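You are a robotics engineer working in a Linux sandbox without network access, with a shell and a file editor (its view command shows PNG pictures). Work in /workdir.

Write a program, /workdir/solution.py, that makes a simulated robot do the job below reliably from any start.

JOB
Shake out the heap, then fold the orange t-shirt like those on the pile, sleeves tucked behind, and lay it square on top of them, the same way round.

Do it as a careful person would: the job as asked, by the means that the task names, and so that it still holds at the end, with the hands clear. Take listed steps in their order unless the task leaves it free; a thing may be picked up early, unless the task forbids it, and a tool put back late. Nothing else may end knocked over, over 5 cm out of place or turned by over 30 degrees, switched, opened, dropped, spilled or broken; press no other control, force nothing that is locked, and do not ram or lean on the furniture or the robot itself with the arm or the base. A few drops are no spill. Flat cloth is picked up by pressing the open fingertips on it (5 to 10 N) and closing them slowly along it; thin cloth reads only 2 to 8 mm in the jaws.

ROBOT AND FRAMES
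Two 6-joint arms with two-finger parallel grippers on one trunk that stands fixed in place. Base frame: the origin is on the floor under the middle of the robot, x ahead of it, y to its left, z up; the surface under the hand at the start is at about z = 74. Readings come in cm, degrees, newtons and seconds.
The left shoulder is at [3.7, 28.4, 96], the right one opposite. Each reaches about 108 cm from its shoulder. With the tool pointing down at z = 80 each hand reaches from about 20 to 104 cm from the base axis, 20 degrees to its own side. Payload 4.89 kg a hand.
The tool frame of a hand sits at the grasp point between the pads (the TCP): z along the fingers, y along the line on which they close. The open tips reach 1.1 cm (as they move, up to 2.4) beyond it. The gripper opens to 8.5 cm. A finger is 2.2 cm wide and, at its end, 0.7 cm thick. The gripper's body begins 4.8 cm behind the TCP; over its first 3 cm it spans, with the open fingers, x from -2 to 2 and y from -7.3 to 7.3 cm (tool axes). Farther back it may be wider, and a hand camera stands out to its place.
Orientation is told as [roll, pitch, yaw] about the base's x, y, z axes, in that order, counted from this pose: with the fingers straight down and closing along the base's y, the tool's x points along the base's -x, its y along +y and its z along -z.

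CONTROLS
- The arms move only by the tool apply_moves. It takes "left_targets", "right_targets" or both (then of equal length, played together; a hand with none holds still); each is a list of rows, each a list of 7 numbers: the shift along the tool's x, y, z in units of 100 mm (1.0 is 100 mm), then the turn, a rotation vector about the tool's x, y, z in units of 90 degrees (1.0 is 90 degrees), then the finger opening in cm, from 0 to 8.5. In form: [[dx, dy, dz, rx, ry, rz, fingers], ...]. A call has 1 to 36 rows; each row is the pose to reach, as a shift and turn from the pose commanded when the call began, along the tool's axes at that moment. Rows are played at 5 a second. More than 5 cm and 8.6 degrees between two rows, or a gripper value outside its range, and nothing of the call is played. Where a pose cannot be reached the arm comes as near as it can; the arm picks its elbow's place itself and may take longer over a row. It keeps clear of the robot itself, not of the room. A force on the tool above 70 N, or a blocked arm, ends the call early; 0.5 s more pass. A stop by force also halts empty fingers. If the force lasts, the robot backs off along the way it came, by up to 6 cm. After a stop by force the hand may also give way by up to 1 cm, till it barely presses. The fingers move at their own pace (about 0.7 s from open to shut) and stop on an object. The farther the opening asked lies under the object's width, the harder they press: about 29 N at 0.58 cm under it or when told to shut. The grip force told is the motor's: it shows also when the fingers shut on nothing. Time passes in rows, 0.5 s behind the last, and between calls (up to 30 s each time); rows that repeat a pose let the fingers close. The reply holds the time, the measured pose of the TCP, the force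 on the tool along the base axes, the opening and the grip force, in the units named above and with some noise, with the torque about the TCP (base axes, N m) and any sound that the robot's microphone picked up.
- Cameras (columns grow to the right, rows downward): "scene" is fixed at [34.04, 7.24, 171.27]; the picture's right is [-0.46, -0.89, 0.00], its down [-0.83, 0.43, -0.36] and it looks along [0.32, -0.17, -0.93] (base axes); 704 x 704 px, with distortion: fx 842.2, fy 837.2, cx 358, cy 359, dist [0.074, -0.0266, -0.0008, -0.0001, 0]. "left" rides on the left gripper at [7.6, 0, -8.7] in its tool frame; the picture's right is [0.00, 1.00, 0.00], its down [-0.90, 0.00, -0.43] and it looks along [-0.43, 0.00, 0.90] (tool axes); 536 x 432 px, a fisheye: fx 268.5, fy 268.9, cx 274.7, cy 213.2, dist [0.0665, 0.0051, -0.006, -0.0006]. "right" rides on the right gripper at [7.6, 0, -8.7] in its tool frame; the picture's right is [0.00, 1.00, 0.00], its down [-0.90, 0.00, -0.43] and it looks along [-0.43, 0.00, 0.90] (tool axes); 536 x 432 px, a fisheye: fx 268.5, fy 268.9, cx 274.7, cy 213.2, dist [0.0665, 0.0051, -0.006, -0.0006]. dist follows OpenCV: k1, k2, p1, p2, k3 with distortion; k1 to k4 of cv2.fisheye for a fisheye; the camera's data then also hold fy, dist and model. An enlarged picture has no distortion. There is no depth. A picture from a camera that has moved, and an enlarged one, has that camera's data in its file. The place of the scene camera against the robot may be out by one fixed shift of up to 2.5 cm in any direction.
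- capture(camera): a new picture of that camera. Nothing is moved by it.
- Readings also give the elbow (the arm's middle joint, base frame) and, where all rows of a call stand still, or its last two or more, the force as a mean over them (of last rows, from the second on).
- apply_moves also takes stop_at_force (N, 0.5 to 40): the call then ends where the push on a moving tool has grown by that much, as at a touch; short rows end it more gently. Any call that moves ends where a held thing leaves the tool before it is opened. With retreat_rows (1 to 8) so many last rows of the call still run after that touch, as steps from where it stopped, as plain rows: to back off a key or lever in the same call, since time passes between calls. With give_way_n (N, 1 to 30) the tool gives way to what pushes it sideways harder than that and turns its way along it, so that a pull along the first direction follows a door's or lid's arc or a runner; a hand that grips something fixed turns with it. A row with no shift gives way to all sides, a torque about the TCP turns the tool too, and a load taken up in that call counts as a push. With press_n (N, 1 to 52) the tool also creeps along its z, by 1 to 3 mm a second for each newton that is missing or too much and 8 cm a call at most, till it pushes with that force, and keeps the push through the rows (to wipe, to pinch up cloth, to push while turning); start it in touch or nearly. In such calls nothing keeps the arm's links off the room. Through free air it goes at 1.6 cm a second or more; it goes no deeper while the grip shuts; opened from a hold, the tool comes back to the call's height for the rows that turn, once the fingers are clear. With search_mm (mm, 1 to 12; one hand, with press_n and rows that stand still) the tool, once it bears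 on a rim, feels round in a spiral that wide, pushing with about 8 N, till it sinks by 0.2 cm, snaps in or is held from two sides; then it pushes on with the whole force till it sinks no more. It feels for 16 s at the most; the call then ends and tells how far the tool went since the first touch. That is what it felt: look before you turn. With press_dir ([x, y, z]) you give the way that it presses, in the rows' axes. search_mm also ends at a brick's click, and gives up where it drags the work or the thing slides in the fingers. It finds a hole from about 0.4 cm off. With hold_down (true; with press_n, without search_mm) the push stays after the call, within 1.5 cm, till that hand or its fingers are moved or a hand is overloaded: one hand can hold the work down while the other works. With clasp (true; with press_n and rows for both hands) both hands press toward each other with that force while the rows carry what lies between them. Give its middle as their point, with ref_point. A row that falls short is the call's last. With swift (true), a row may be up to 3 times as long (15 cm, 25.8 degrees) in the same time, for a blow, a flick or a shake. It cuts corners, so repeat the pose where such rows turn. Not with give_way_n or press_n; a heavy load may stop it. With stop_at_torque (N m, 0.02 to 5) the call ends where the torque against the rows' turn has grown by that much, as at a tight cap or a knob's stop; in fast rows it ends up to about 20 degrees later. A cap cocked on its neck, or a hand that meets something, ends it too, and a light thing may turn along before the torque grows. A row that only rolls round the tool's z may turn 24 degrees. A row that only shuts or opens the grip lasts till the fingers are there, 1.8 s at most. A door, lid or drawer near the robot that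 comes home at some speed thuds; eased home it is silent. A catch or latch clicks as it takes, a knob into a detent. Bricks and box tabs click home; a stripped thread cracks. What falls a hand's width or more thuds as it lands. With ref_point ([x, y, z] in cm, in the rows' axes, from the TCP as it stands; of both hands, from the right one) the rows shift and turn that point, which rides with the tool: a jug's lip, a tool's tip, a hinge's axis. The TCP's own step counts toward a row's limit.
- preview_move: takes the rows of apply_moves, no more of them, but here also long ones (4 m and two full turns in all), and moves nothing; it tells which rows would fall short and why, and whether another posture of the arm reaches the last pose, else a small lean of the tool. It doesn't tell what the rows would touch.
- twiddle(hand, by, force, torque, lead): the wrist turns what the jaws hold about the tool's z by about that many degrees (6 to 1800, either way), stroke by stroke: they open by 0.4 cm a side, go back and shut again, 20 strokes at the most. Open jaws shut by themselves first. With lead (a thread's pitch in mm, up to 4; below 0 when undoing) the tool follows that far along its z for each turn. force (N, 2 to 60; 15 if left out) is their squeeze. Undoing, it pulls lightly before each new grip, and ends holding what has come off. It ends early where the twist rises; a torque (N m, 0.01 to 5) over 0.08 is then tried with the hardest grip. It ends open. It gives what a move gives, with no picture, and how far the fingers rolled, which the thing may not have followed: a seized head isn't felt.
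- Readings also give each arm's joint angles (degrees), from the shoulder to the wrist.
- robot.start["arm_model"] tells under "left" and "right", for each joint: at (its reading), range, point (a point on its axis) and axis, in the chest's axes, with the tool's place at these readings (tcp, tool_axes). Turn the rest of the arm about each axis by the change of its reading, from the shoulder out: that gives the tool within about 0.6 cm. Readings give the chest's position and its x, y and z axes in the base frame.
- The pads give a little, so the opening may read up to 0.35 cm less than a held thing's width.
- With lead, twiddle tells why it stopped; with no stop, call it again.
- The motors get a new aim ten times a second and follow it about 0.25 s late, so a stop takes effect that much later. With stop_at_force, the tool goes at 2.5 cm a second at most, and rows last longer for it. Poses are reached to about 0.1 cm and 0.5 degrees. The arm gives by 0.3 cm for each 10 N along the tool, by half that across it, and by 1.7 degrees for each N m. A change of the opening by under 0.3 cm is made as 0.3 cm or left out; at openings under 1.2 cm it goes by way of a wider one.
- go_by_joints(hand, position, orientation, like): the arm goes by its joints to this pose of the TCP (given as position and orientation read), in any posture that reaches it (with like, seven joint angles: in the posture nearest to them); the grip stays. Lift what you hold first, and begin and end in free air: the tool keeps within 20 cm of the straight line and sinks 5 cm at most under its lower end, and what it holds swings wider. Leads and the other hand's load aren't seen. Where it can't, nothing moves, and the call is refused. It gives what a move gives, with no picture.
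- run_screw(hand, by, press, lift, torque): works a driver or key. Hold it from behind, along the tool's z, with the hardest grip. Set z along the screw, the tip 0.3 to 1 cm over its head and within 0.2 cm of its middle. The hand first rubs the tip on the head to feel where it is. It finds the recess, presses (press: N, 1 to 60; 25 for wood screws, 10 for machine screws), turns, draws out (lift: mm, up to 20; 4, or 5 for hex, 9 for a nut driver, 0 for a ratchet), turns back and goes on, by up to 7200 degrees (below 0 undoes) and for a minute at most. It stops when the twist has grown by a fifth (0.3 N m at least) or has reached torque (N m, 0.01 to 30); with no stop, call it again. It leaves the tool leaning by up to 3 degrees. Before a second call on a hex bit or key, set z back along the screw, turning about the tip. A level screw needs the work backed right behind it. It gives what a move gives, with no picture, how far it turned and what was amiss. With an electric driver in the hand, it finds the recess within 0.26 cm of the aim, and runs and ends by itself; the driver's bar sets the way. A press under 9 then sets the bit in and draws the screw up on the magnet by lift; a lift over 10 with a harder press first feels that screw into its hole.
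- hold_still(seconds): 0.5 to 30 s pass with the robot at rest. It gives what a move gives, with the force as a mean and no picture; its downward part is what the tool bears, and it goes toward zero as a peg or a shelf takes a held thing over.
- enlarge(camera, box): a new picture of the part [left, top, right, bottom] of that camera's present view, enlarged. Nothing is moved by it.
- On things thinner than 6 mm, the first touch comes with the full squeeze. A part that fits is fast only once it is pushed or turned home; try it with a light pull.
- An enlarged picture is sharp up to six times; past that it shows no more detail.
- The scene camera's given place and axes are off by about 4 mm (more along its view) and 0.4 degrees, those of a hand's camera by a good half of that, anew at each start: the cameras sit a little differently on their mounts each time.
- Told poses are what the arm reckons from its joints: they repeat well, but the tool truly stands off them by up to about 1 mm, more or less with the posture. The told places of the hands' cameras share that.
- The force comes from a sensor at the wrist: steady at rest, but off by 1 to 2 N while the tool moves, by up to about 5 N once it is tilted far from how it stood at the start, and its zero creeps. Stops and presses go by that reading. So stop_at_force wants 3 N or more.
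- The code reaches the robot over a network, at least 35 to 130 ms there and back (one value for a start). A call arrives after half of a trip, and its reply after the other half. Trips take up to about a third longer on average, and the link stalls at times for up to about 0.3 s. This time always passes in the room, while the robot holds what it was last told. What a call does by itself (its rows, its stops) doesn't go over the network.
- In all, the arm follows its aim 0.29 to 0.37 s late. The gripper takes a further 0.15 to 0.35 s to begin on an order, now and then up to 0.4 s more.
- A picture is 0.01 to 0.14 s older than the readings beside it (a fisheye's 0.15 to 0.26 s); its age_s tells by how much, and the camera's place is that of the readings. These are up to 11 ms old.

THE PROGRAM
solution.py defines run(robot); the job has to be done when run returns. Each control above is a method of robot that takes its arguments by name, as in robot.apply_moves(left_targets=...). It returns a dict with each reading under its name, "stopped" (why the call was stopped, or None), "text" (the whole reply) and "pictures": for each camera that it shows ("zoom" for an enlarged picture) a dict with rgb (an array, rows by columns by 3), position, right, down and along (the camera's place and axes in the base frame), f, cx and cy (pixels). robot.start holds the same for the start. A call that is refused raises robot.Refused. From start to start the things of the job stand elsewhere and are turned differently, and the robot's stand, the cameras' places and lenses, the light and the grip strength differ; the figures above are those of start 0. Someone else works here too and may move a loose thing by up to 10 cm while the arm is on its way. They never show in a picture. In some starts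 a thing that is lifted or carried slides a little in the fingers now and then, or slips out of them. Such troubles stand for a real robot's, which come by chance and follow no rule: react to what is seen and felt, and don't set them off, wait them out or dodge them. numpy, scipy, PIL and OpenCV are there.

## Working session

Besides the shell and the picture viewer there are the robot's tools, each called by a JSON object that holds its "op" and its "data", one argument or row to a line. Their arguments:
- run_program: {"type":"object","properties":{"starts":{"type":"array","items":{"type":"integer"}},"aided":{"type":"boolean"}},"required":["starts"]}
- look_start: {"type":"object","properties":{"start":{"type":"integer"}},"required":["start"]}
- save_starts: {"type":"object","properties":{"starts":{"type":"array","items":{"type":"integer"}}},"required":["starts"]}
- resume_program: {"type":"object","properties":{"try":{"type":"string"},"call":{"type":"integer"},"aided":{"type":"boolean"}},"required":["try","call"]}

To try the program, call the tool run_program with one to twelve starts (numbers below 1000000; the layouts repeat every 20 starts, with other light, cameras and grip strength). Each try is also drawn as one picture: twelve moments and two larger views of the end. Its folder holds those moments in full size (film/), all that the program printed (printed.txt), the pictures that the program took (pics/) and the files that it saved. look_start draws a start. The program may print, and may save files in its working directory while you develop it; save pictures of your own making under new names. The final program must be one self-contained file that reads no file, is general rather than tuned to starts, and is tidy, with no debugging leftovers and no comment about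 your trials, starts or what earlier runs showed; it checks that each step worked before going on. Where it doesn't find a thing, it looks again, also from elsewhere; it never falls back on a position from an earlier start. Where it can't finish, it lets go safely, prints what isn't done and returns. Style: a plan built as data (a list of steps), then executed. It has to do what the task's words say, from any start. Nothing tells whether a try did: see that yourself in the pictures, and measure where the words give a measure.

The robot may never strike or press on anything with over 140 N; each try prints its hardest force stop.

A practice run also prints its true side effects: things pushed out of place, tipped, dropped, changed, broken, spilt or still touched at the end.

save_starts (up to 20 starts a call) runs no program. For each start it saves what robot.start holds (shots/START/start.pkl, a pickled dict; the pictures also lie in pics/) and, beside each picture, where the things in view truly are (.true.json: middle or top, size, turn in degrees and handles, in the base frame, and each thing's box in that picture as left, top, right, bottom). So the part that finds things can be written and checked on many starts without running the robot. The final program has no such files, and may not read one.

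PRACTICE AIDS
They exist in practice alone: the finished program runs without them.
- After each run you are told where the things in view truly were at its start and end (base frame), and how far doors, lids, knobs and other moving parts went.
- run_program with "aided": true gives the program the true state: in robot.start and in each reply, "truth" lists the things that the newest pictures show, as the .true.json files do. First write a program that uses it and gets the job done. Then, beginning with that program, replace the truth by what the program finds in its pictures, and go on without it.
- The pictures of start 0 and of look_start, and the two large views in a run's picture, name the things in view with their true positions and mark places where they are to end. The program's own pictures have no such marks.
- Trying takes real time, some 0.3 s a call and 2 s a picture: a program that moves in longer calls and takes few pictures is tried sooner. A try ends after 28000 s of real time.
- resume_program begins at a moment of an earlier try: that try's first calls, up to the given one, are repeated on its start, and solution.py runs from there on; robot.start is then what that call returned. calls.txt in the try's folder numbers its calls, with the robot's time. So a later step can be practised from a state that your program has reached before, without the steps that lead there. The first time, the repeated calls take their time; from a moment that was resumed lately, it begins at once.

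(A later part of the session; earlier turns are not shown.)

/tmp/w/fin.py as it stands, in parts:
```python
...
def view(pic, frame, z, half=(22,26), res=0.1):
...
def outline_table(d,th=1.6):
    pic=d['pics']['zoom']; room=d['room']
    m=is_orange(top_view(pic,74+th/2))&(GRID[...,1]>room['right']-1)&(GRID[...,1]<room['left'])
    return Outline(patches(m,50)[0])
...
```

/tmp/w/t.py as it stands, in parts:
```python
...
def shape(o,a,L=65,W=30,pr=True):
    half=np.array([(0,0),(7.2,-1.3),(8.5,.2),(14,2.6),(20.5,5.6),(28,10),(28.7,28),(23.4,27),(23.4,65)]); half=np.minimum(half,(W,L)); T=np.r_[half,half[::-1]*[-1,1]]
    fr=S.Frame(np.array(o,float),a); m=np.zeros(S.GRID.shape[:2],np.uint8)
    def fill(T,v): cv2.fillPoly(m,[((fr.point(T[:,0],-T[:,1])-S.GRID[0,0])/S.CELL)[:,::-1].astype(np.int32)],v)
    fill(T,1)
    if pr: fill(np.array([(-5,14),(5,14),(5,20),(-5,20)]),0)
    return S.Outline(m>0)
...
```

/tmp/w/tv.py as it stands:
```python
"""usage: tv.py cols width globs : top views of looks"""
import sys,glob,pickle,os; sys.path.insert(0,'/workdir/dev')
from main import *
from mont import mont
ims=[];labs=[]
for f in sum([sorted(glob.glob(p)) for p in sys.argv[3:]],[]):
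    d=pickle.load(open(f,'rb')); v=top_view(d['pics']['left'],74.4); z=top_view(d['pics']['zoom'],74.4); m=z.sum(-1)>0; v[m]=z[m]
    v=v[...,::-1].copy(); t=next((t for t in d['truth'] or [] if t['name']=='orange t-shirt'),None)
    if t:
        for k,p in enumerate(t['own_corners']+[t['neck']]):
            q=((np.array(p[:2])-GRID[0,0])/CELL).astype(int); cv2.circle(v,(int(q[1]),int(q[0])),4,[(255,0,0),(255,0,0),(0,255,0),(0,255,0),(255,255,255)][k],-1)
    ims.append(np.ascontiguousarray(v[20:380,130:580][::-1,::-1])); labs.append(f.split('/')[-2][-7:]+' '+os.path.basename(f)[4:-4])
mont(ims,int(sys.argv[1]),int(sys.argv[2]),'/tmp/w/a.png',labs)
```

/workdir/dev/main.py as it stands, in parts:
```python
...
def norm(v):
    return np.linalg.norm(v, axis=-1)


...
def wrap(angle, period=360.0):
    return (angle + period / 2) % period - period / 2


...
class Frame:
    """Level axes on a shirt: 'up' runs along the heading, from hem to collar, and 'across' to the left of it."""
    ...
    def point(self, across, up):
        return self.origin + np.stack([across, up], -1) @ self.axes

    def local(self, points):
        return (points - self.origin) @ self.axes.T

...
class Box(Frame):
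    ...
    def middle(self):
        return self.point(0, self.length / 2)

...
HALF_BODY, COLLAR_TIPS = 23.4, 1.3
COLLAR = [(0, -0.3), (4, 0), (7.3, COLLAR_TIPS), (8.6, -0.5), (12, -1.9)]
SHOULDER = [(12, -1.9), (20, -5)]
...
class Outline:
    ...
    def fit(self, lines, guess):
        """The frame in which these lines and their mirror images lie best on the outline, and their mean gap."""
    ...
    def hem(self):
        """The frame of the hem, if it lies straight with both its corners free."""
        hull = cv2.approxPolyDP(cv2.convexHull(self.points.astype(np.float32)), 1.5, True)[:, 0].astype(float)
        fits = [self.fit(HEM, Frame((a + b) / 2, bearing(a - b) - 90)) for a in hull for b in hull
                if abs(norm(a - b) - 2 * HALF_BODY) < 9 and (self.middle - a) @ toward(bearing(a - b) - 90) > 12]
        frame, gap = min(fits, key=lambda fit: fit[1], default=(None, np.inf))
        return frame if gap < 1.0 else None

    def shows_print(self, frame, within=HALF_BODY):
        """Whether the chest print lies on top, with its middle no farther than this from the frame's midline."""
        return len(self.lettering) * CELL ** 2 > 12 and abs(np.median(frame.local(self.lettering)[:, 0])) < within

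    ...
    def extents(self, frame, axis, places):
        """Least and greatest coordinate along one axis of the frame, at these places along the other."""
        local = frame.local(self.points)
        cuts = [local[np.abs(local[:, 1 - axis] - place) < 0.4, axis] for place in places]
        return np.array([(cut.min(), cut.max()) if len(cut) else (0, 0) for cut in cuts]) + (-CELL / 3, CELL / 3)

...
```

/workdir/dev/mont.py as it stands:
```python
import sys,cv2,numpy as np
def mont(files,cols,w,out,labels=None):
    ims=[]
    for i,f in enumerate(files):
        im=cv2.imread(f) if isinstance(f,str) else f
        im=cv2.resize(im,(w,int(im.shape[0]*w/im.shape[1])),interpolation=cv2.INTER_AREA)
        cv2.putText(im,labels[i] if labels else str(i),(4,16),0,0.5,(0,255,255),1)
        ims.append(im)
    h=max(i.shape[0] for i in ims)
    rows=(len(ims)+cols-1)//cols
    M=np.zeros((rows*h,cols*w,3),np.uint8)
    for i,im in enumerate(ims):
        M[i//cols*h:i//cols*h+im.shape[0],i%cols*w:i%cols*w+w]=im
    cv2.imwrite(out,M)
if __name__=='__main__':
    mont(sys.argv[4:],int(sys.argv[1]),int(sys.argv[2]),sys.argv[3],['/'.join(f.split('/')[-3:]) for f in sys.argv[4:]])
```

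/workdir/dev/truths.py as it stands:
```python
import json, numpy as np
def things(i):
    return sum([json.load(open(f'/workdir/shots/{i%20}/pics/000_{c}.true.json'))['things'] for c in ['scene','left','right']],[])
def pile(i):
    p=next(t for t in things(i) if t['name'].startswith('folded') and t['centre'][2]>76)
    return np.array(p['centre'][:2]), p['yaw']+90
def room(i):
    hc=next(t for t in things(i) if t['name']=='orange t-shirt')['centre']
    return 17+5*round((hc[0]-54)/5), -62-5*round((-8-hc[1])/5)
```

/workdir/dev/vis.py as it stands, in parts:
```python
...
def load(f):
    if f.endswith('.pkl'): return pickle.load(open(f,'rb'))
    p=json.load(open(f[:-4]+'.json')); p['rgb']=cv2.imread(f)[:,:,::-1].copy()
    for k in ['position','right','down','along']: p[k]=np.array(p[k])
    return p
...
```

View /tmp/w/a.png

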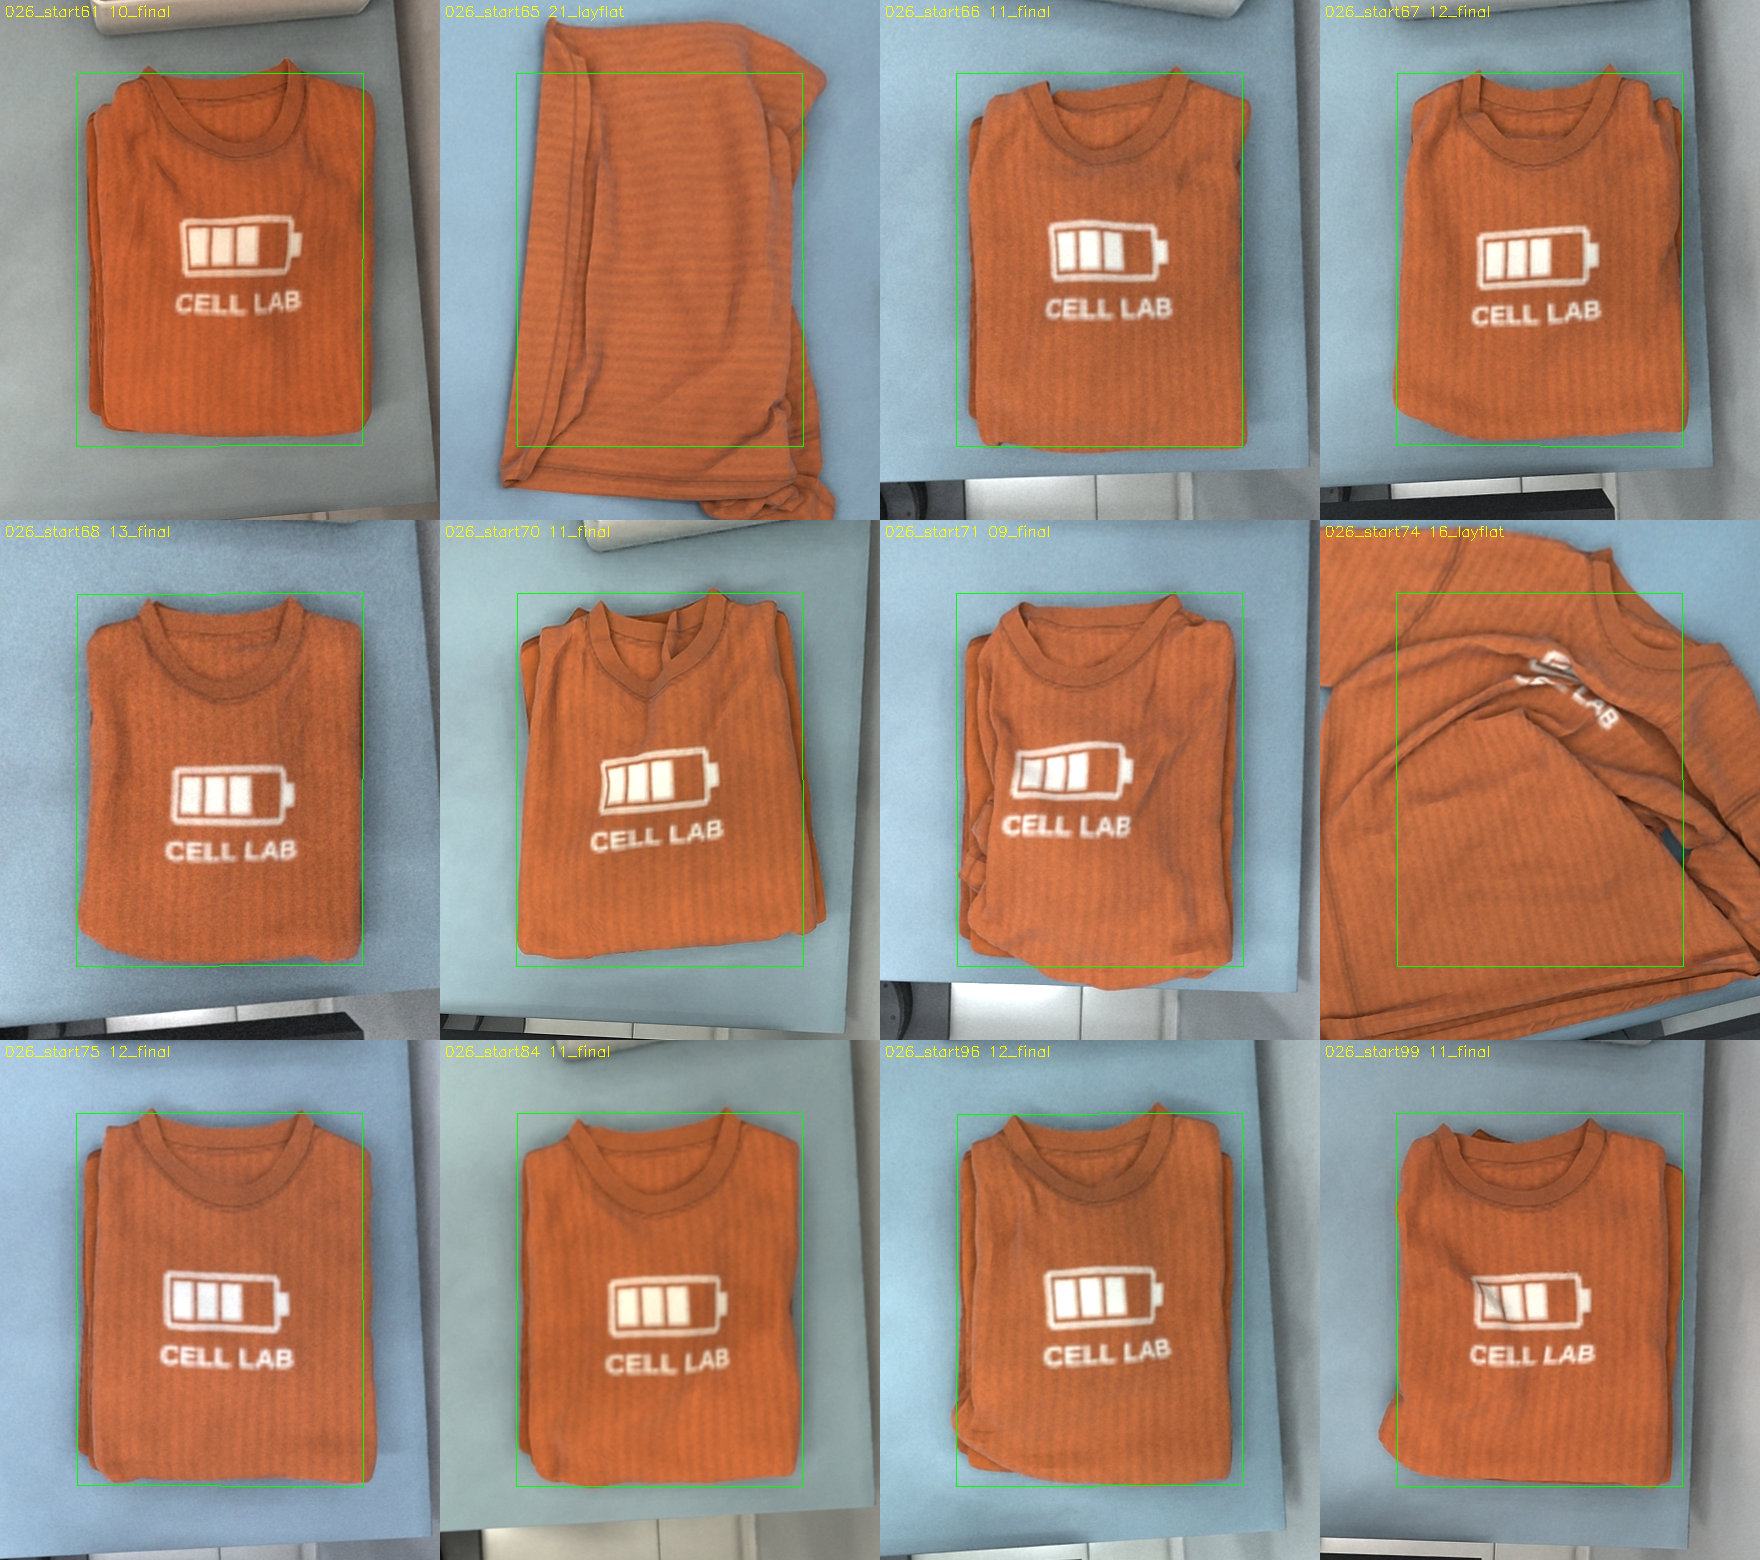

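```bash
cd /workdir; python3 /tmp/w/tv.py 5 390 "runs/026_start65/look0[3-5]*" "runs/026_start65/look0[89]*" "runs/026_start65/look1[0-2]*" "runs/026_start65/look1[89]*" "runs/026_start65/look2*" "runs/026_start74/look0[34789]*" "runs/026_start74/look1[03-7]*"; n=$(grep -n "Could not open" runs/026_start74/printed.txt | head -1| cut -d: -f1); sed -n "$((n-26)),$((n-12))p" runs/026_start74/printed.txt | sed 's/F\[[^]]*\]//g' | cut -c1-330
```

```text
LOOK 3 shakeout call 38 area 976.75 ([[32.8, -7.9, 74.2], [47.3, -9.5, 78.0], [72.4, 34.4, 76.3], [37.0, -11.8, 74.8]], [47.5, 11.3, 74.2], 0.29, 80.8)
STEP open the shirt until its hem is free call 38 t 79.6
   #39 rows 16 t 83.9 +4.3 real 4 L [71.0, 34.2, 83.6] [0, 0, -44] o5.04  R [37.7, -17.5, 83.7] [0, 0, -15] o5.04   
   #40 rows 3 t 85.3 +1.4 real 13 L [71.1, 34.1, 76.6] [0, 0, -44] o5.04  R [37.8, -17.3, 76.8] [0, 0, -15] o5.12   
   #41 rows 8 t 87.6 +2.3 real 36 L [71.1, 34.0, 76.8] [0, 0, -44] o0.43  R [37.8, -17.3, 76.9] [0, 0, -16] o0.29  {'press_n': 7} 
   #42 rows 19 t 92.1 +4.5 real 52 L [86.0, 44.6, 146.1] [14, -50, -18] o0.40  R [85.8, -14.1, 146.0] [3, -59, 16] o0.20   
   #43 rows 23 t 94.5 +2.4 real 37 L [86.0, 48.6, 146.1] [14, -51, -18] o0.40  R [85.8, -18.1, 146.1] [3, -59, 16] o0.07  {'stop_at_force': 3} stopped in row 9 (right hand): the held thing left the tool; the commanded pose is now the
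   #44 rows 8 t 96.9 +2.4 real 29 L [86.0, 48.5, 146.1] [14, -50, -18] o0.40  R [85.7, -18.1, 146.1] [3, -59, 16] o0.07  {'swift': True} 
   #45 rows 20 t 101.6 +4.7 real 64 L [31.6, 48.7, 77.8] [-6, 11, -12] o0.36  R [31.1, -17.4, 77.8] [0, 0, 18] o0.07   
   #46 rows 7 t 103.7 +2.1 real 27 L [33.2, 49.2, 88.7] [-6, 11, -12] o4.28  R [31.0, -17.4, 89.0] [0, 0, 18] o4.32   
   #47 rows 16 t 107.7 +4.0 real 4 L [42.1, 18.2, 144.0] [0, -8, 0] o8.47  R [42.0, -17.8, 144.0] [0, -8, 0] o8.47   
LOOK 4 openup call 50 area 927.6875 ([[87.8, 50.2, 74.2], [78.4, 40.0, 74.1], [30.0, 50.1, 77.6], [80.0, 49.7, 74.1]], [61.8, 56.9, 77.3], 0.28, 81.8)
   #51 rows 25 t 112.5 +4.8 real 4 L [33.2, 47.5, 99.3] [0, 0, 121] o4.99  R [84.0, 30.0, 100.2] [1, -47, 42] o5.04    right hand out of reach, approached as far as the arm can: row 19 (row 19: joint 3 at its end (1 is at the shoulder); short by 3.9 cm and 4.0 degrees)
   #52 rows 7 t 113.5 +1.0 real 1 L [33.2, 47.6, 98.2] [0, 0, 124] o4.99  R [84.1, 30.1, 100.1] [1, -48, 42] o5.04    right hand out of reach, approached as far as the arm can: row 1 (row 1: joint 3 at its end (1 is at the shoulder); short by 4.0 cm and 4.0 degrees)
   #53 rows 7 t 114.4 +0.9 real 1 L [33.2, 47.7, 97.6] [0, 0, 125] o4.99  R [84.1, 30.2, 100.0] [1, -48, 42] o5.04    right hand out of reach, approached as far as the arm can: row 1 (row 1: joint 3 at its end (1 is at the shoulder); short by 3.9 cm and 4.0 degrees)
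```

View /tmp/w/a.png

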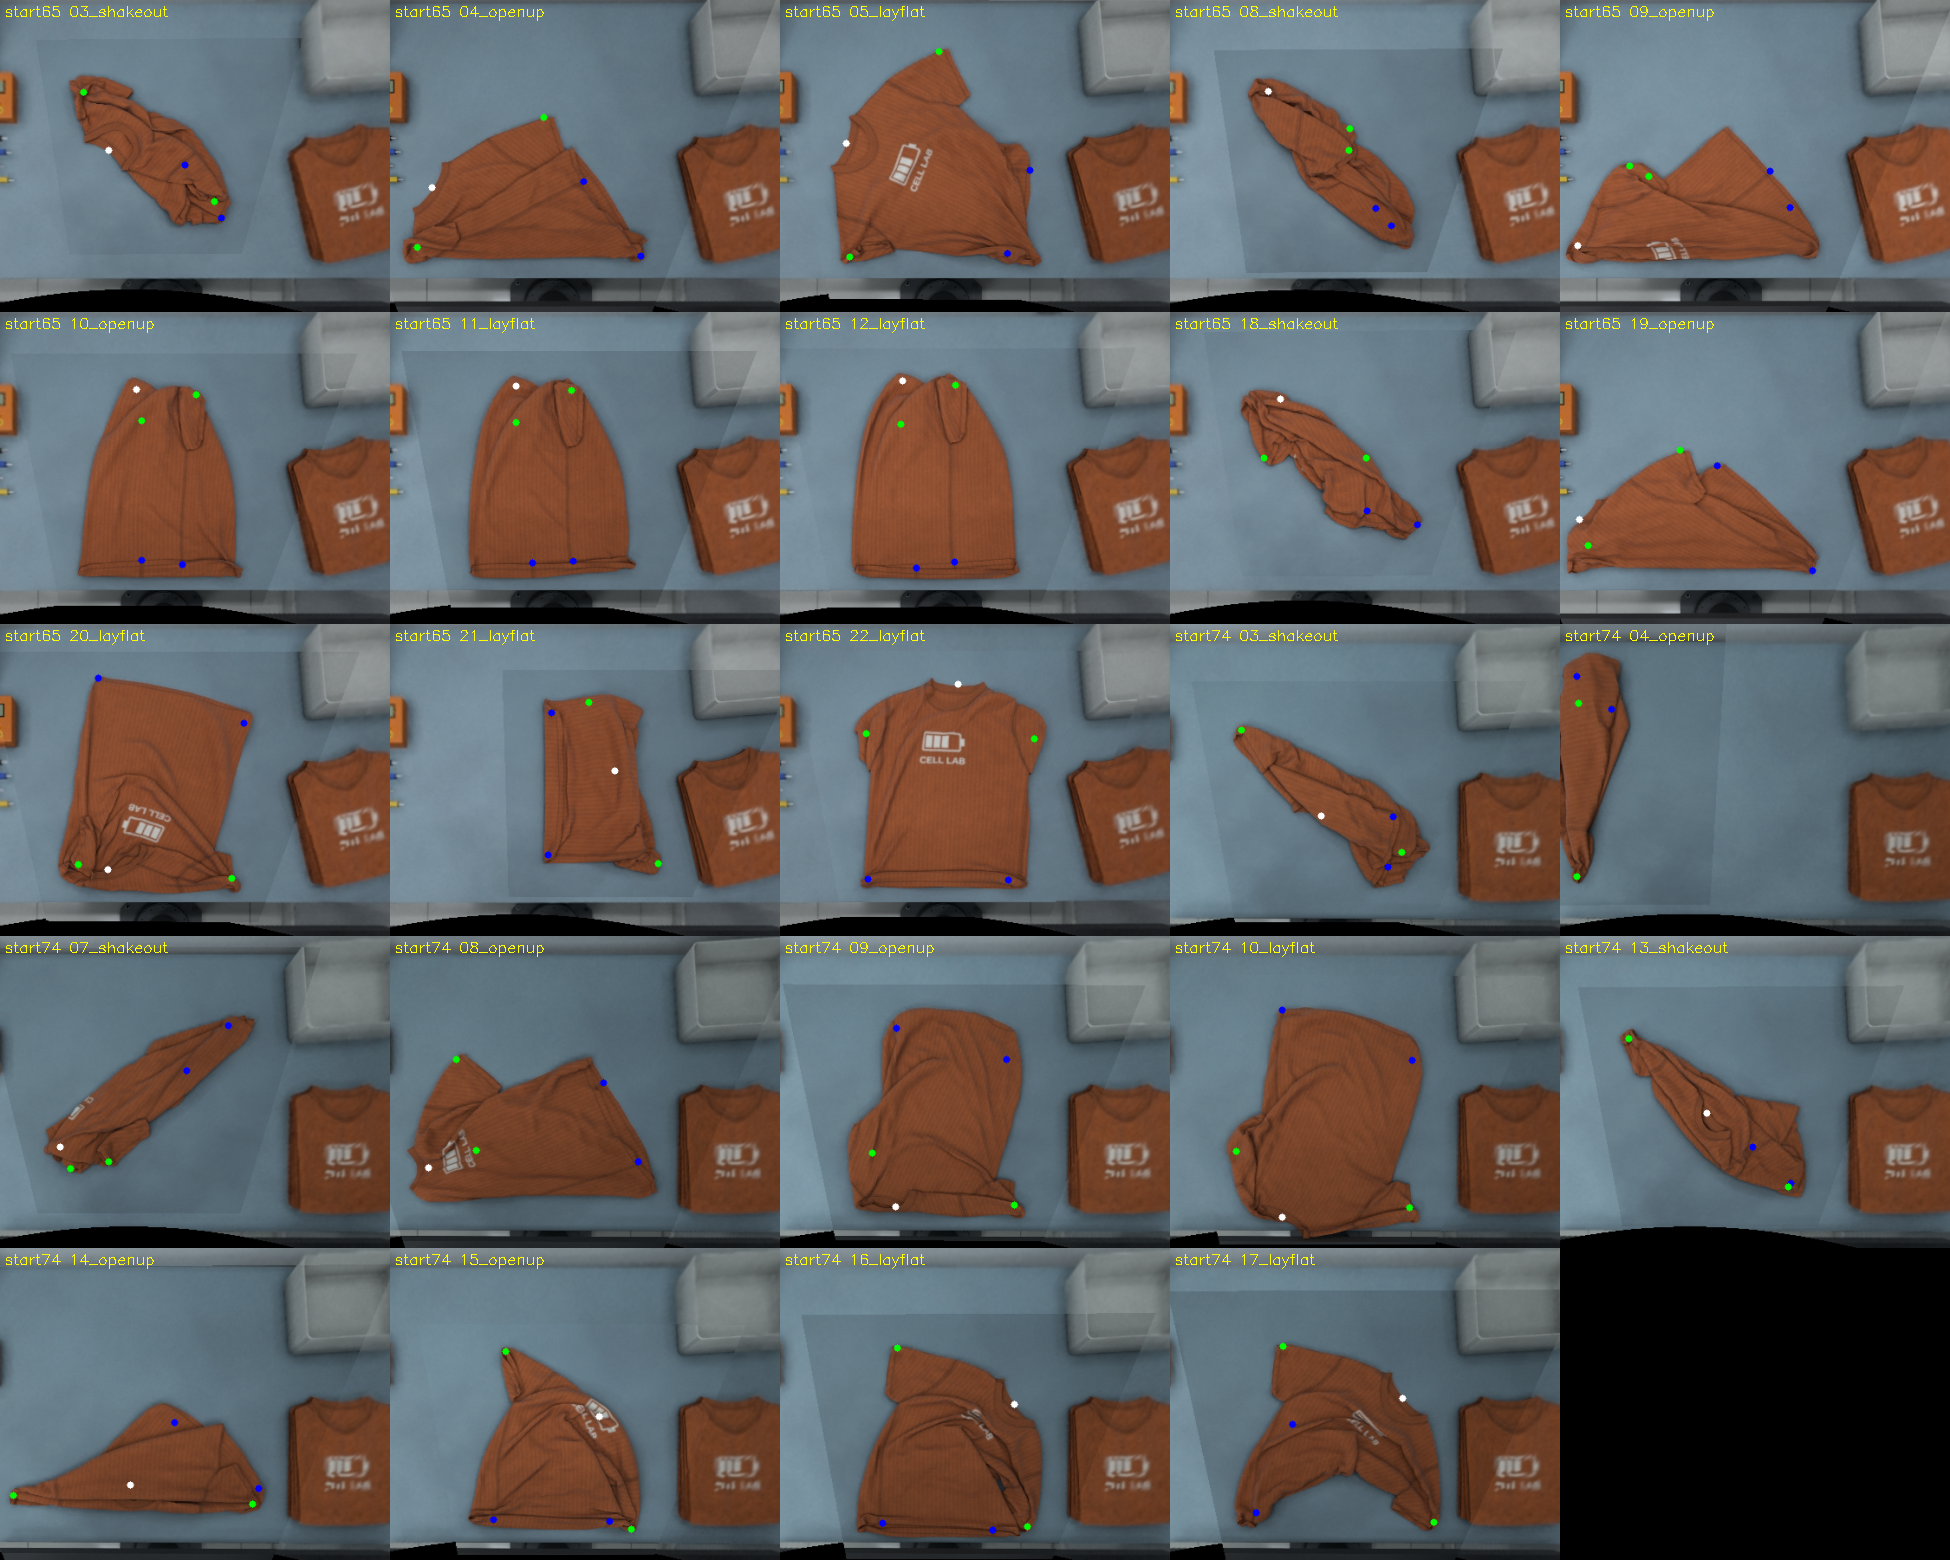

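```bash
cd /workdir; cat > /tmp/w/flat.py <<'E'
import sys,glob,pickle,os; sys.path[:0]=['/workdir/dev','/tmp/w']
from main import *
from mont import mont
import fin
ims=[];labs=[]
for d in sorted(sum([glob.glob(f'/workdir/runs/{a}*') for a in sys.argv[1].split(',')],[])):
    fs=sorted(glob.glob(d+'/look*.pkl')); ks=[i for i,f in enumerate(fs) if 'foldlower' in f]
    for k in ks:
        D=pickle.load(open(fs[k-1],'rb')); s=fin.outline_table(D,0.8)
        guess = Frame(np.array([s.points[:, 0].max() - 1.5, s.middle[1]]), 0)
        neck,gap=s.fit([COLLAR, SHOULDER, [(HALF_BODY, -30), (HALF_BODY, -50)]], guess)
        w=np.diff(s.extents(neck,0,[-32,-42,-52]))[:,0]
        L=-s.extents(neck,1,[18,0,-18])[:,0]
        def tr(f):
            t=next((t for t in pickle.load(open(f,'rb'))['truth'] or [] if t['name']=='orange t-shirt'),None)
            return t and Frame(np.array(t['neck'][:2]),0).local(np.array(t['own_corners'])[:2,:2]).round().astype(int).tolist()
        print(d[-11:],'area %d gap %.2f'%(s.area,gap),'print',np.median(neck.local(s.lettering),0).round(1),'w',w.round(1),'L',L.round(),tr(fs[k-1]),tr(fs[k]))
        for f in fs[k-1:k+1]:
            im,P=fin.view(pickle.load(open(f,'rb'))['pics']['zoom'],Frame(neck.point(0,-31),0),74.4,(34,36),0.16); ims.append(im); labs.append(d[-11:])
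mont(ims,int(sys.argv[2]),int(sys.argv[3]),'/tmp/w/a.png',labs)
E
python3 /tmp/w/flat.py 024,025 6 320;  python3 /tmp/w/flat.py 026 6 325
```

```text
024_start40 area 2865 gap 0.32 print [  0.2 -18.7] w [47.2 46.9 46.7] L [59. 59. 59.] [[21, -57], [-24, -57]] [[24, -6], [-22, -5]]
024_start42 area 3085 gap 0.55 print [  0.4 -19.1] w [48.2 48.  48. ] L [63. 62. 63.] [[25, -64], [-18, -63]] [[25, -5], [-22, -7]]
024_start43 area 2953 gap 0.48 print [  1.2 -17.1] w [46.5 46.8 47. ] L [62. 62. 61.] [[27, -57], [-18, -55]] [[20, -11], [-21, -11]]
024_start44 area 3040 gap 0.50 print [ -0.2 -17.5] w [46.9 46.9 46.9] L [63. 62. 62.] [[25, -58], [-20, -57]] [[22, -7], [-21, -7]]
024_start45 area 2802 gap 0.46 print [  1.9 -17.4] w [47.  47.  46.7] L [59. 58. 57.] [[24, -55], [-18, -54]] [[20, -6], [-22, -12]]
024_start47 area 2878 gap 0.41 print [ -0.  -17.9] w [46.5 46.7 46.3] L [62. 61. 59.] [[26, -58], [-20, -59]] [[21, -10], [-20, -8]]
024_start49 area 2899 gap 0.46 print [  2.  -17.3] w [47.2 47.4 47.2] L [59. 60. 61.] [[26, -57], [-17, -59]] [[24, -7], [-20, -11]]
024_start49 area 2815 gap 0.72 print [  1.4 -17.1] w [47.7 47.9 48.2] L [58. 57. 59.] [[24, -56], [-19, -57]] [[23, -11], [-19, -13]]
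024_start52 area 2981 gap 0.51 print [  0.4 -18.1] w [47.2 46.9 46.4] L [60. 61. 61.] [[21, -54], [-21, -56]] [[20, -10], [-20, -12]]
024_start53 area 2942 gap 0.46 print [  0.2 -17.7] w [46.2 47.  47.2] L [63. 63. 63.] [[26, -60], [-19, -60]] [[24, -9], [-19, -10]]
024_start54 area 3072 gap 0.63 print [ -0.  -18.9] w [48.3 48.3 47.8] L [63. 63. 62.] [[26, -62], [-18, -62]] [[25, -6], [-21, -6]]
024_start56 area 3031 gap 0.47 print [  0.4 -18.4] w [47.7 47.2 46.5] L [60. 61. 62.] [[22, -62], [-23, -61]] [[25, -4], [-22, -6]]
024_start59 area 2779 gap 0.64 print [ -1.5 -15.7] w [45.4 46.2 47.2] L [62. 61. 60.] [[24, -57], [-19, -57]] [[18, -12], [-19, -17]]
025_start64 area 2981 gap 0.52 print [  0.5 -18.3] w [46.9 47.7 47.9] L [64. 63. 62.] [[26, -59], [-20, -59]] [[23, -8], [-19, -8]]
025_start69 area 2866 gap 0.29 print [ -0.8 -18.1] w [46.5 47.  46. ] L [60. 61. 62.] [[19, -60], [-22, -60]] [[22, -12], [-20, -14]]
025_start76 area 2937 gap 0.56 print [  0.6 -18.7] w [48.  47.7 47.7] L [60. 60. 59.] [[26, -57], [-20, -55]] [[25, -7], [-20, -10]]
025_start79 area 2910 gap 0.46 print [  0.3 -18.2] w [46.2 46.7 46.7] L [62. 62. 62.] [[21, -57], [-23, -58]] [[19, -4], [-22, -8]]
026_start61 area 2990 gap 0.50 print [  0.  -17.1] w [47.  47.  46.8] L [64. 64. 63.] [[25, -61], [-20, -60]] [[21, -11], [-24, -10]]
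026_start66 area 2836 gap 0.55 print [ -0.3 -17. ] w [46. 46. 46.] L [61. 61. 61.] [[20, -58], [-23, -58]] [[22, -12], [-19, -14]]
026_start67 area 2940 gap 0.41 print [  0.9 -18.7] w [47.5 47.5 47.2] L [63. 61. 61.] [[25, -59], [-18, -60]] [[21, -9], [-22, -13]]
026_start68 area 3140 gap 0.51 print [  1.1 -19.1] w [48.1 47.9 47.9] L [65. 65. 64.] [[28, -61], [-17, -62]] [[23, -7], [-22, -9]]
026_start70 area 2889 gap 0.54 print [  0.2 -18.5] w [47.6 47.8 47.6] L [62. 60. 59.] [[20, -55], [-17, -59]] [[22, -6], [-22, -7]]
026_start71 area 2858 gap 0.78 print [  2.1 -16.8] w [45.3 46.1 46.4] L [63. 63. 60.] [[28, -60], [-15, -56]] [[23, -13], [-21, -15]]
026_start75 area 2902 gap 0.28 print [  0.1 -18.2] w [47.  46.7 47.2] L [60. 60. 60.] [[26, -59], [-15, -58]] [[25, -11], [-19, -12]]
026_start84 area 3006 gap 0.54 print [ -0.4 -18. ] w [46.5 47.  47. ] L [65. 64. 63.] [[26, -60], [-21, -59]] [[22, -6], [-20, -10]]
026_start96 area 2866 gap 0.35 print [ -0.1 -18.7] w [46.9 46.9 46.7] L [58. 58. 59.] [[23, -57], [-22, -55]] [[23, -8], [-23, -10]]
026_start99 area 2937 gap 0.43 print [  0.7 -17.8] w [46.2 46.7 46.5] L [63. 62. 61.] [[24, -58], [-21, -58]] [[23, -9], [-22, -10]]
```

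View /tmp/w/a.png

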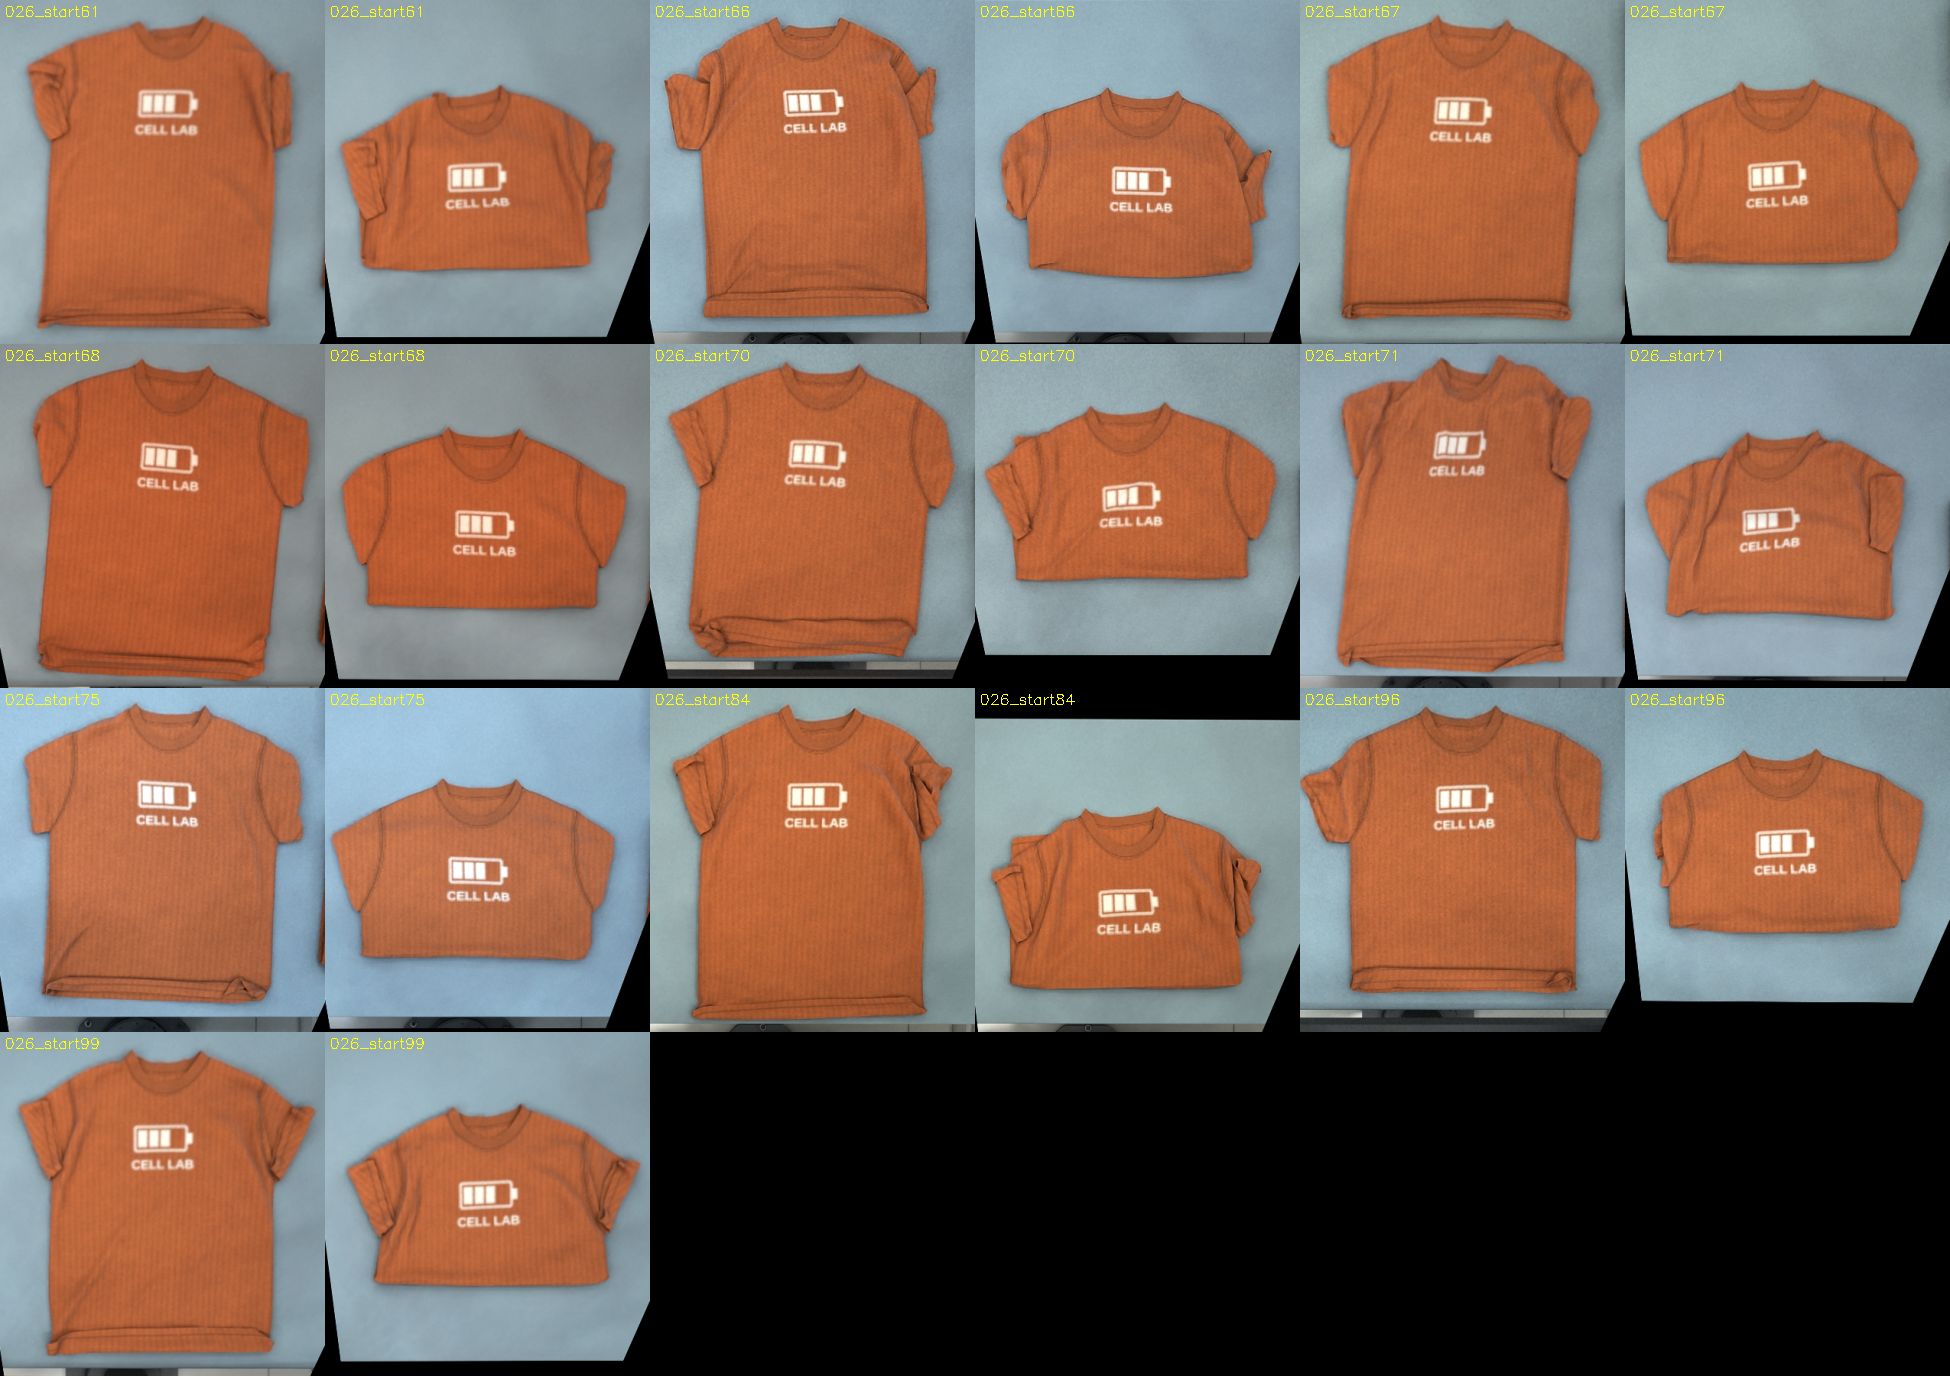

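```bash
cd /workdir; ls runs/026_start61 runs/026_start61/film; python3 - <<'E'
import cv2,sys; sys.path.insert(0,'dev')
from mont import mont
ims=[cv2.imread(f'runs/026_start{s}/film.png') for s in (61,66,75,96)]
print(ims[0].shape)
ims=[im[int(im.shape[0]*.55):] for im in ims]
mont(ims,2,980,'/tmp/w/a.png',['61','66','75','96'])
E
```

```text
runs/026_start61:
calls.txt
film
film.png
look01_shakeout.pkl
look02_shakeout.pkl
look03_shakeout.pkl
look04_openup.pkl
look05_openup.pkl
look06_layflat.pkl
look07_foldlowerhalf.pkl
look08_tuckrightside.pkl
look09_final.pkl
look10_final.pkl
look11_final.pkl
pics
printed.txt
solution.py

runs/026_start61/film:
00_0s.png
01_18s.png
02_38s.png
03_60s.png
04_83s.png
05_103s.png
06_119s.png
07_148s.png
08_177s.png
09_214s.png
10_254s.png
11_295s.png
(1000, 1280, 3)
```

View /tmp/w/a.png

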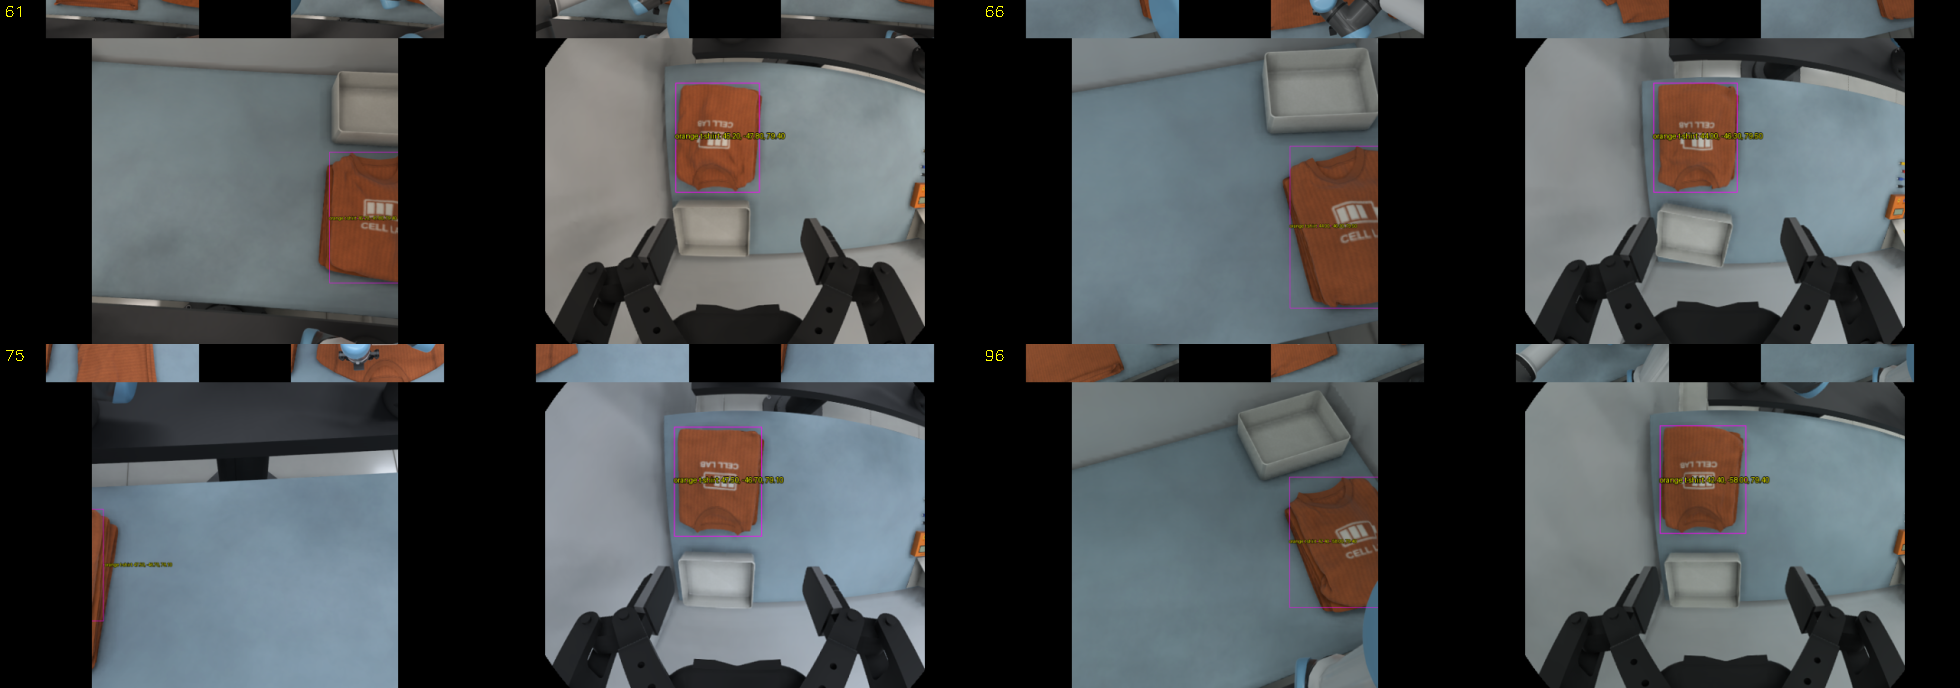

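```bash
cd /workdir; grep -h "^   #" runs/0{13,17,24,25,26}_*/printed.txt | grep -oE " o-?0\.[0-2][0-9]" | sort | uniq -c | awk '{printf "%s:%s ",$2,$1}'; echo; grep "left the tool" runs/0[012]*/printed.txt | sed 's/F\[[^]]*\]//g; s/; the commanded.*//; s/real [0-9]*//; s/.printed.txt//' | cut -c1-260; grep -E " o0\.(0[5-9]|1[0-2]) " runs/0{13,17,24,25,26}_*/printed.txt | sed 's/F\[[^]]*\]//g; s/.printed.txt//' | cut -c1-200 | head -20
```

```text
o0.00:46 o0.05:1 o0.07:4 o0.15:2 o0.16:10 o0.17:3 o0.19:3 o0.20:20 o0.21:8 o0.23:32 o0.24:72 o0.25:14 o0.26:31 o0.27:73 o0.28:55 o0.29:80 
runs/017_start11:   #210 rows 11 t 509.5 +2.3  L [90.0, 28.1, 146.1] [-55, -36, 52] o0.36  R [90.4, -20.6, 145.5] [63, -30, -59] o0.00  {'stop_at_force': 3} stopped in row 10 (right hand): the held thing left the tool
runs/023_start38:   #36 rows 22 t 231.3 +2.8  L [53.7, -22.1, 122.7] [-13, -11, -10] o0.00  R [72.9, -41.6, 122.8] [0, 0, -10] o0.36   stopped in row 11 (left hand): the held thing left the tool
runs/023_start38:While letting go: stopped in row 11 (left hand): the held thing left the tool
runs/024_start40:   #54 rows 24 t 123.3 +2.6  L [78.3, 5.0, 109.3] [6, -4, -73] o0.48  R [51.7, -20.6, 109.4] [0, 0, 12] o0.00   stopped in row 10 (right hand): the held thing left the tool
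runs/024_start40:Could not open the shirt until its hem is free: stopped in row 10 (right hand): the held thing left the tool
runs/025_start76:   #136 rows 8 t 320.7 +1.8  L [72.0, 19.7, 76.6] [0, 0, -53] o0.37  R [70.0, -23.8, 76.7] [0, 0, 47] o0.41  {'press_n': 7} stopped in row 6 (left hand): the held thing left the tool
runs/025_start76:Could not lay it flat and face up: stopped in row 6 (left hand): the held thing left the tool
runs/026_start74:   #43 rows 23 t 94.5 +2.4  L [86.0, 48.6, 146.1] [14, -51, -18] o0.40  R [85.8, -18.1, 146.1] [3, -59, 16] o0.07  {'stop_at_force': 3} stopped in row 9 (right hand): the held thing left the tool
runs/024_start59:   #111 rows 8 t 250.2 +4.1 real 59 L [29.0, -48.4, 80.7] [1, -27, -119] o0.07  R [52.9, -51.3, 80.6] [0, 0, 1] o0.44  {'press_n': 7} 
runs/024_start59:   #112 rows 1 t 251.0 +0.8 real 21 L [29.0, -48.4, 83.1] [1, -27, -119] o0.05   
runs/026_start74:   #43 rows 23 t 94.5 +2.4 real 37 L [86.0, 48.6, 146.1] [14, -51, -18] o0.40  R [85.8, -18.1, 146.1] [3, -59, 16] o0.07  {'stop_at_force': 3} stopped in row 9 (right hand): the held 
runs/026_start74:   #44 rows 8 t 96.9 +2.4 real 29 L [86.0, 48.5, 146.1] [14, -50, -18] o0.40  R [85.7, -18.1, 146.1] [3, -59, 16] o0.07  {'swift': True} 
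runs/026_start74:   #45 rows 20 t 101.6 +4.7 real 64 L [31.6, 48.7, 77.8] [-6, 11, -12] o0.36  R [31.1, -17.4, 77.8] [0, 0, 18] o0.07   
```

```bash
cd /workdir; cat > /tmp/w/ed.py <<'E'
def sub(p,*pairs):
    p='/workdir/dev/src/'+p if '/' not in p else p
    s=open(p).read()
    for a,b in pairs:
        assert s.count(a)==1,(s.count(a),a); s=s.replace(a,b)
    open(p,'w').write(s)
def between(p,a,b,new):
    p='/workdir/dev/src/'+p if '/' not in p else p
    s=open(p).read(); i=s.index(a); j=s.index(b,i+1); open(p,'w').write(s[:i]+new+s[j:])
E
cat > /tmp/w/tr.py <<'E'
import sys,glob,pickle,os; sys.path[:0]=['/workdir/dev','/tmp/w']
from main import *
import fin
for d in sorted(sum([glob.glob(f'/workdir/runs/{a}*') for a in sys.argv[1].split(',')],[])):
    out=[]
    for f in sorted(glob.glob(d+'/look*.pkl')):
        if 'openup' not in f and 'layflat' not in f:
            if out and out[-1]!='|': out.append('|')
            continue
        D=pickle.load(open(f,'rb'))
        try: s=fin.outline_table(D,0.8)
        except Exception: out.append('?'); continue
        guess = Frame(np.array([s.points[:, 0].max() - 1.5, s.middle[1]]), 0)
        neck,gap=s.fit([COLLAR, SHOULDER, [(HALF_BODY, -30), (HALF_BODY, -50)]], guess); hem=s.hem()
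        t=next((t for t in D['truth'] or [] if t['name']=='orange t-shirt'),None)
        if hem:
            cs=hem.point(np.array([1,-1])*HALF_BODY,np.zeros(2)); oc=np.array(t['own_corners'])[:2,:2]
            e=min(norm(cs-oc).max(),norm(cs[::-1]-oc).max())
            out.append('H(%d e%d g%.1f%s)'%(wrap(hem.heading),e,gap,'P'*s.shows_print(hem)))
        else: out.append('-(g%.1f)'%gap)
    print(d[-11:],*out)
E
python3 /tmp/w/tr.py 013,017,024,025,026 2>&1 | cut -c1-330
```

```text
Traceback (most recent call last):
  File "/tmp/w/tr.py", line 19, in <module>
    out.append('H(%d e%d g%.1f%s)'%(wrap(hem.heading),e,gap,'P'*s.shows_print(hem)))
                                                            ~~~^~~~~~~~~~~~~~~~~~~
TypeError: can't multiply sequence by non-int of type 'numpy.bool'
```

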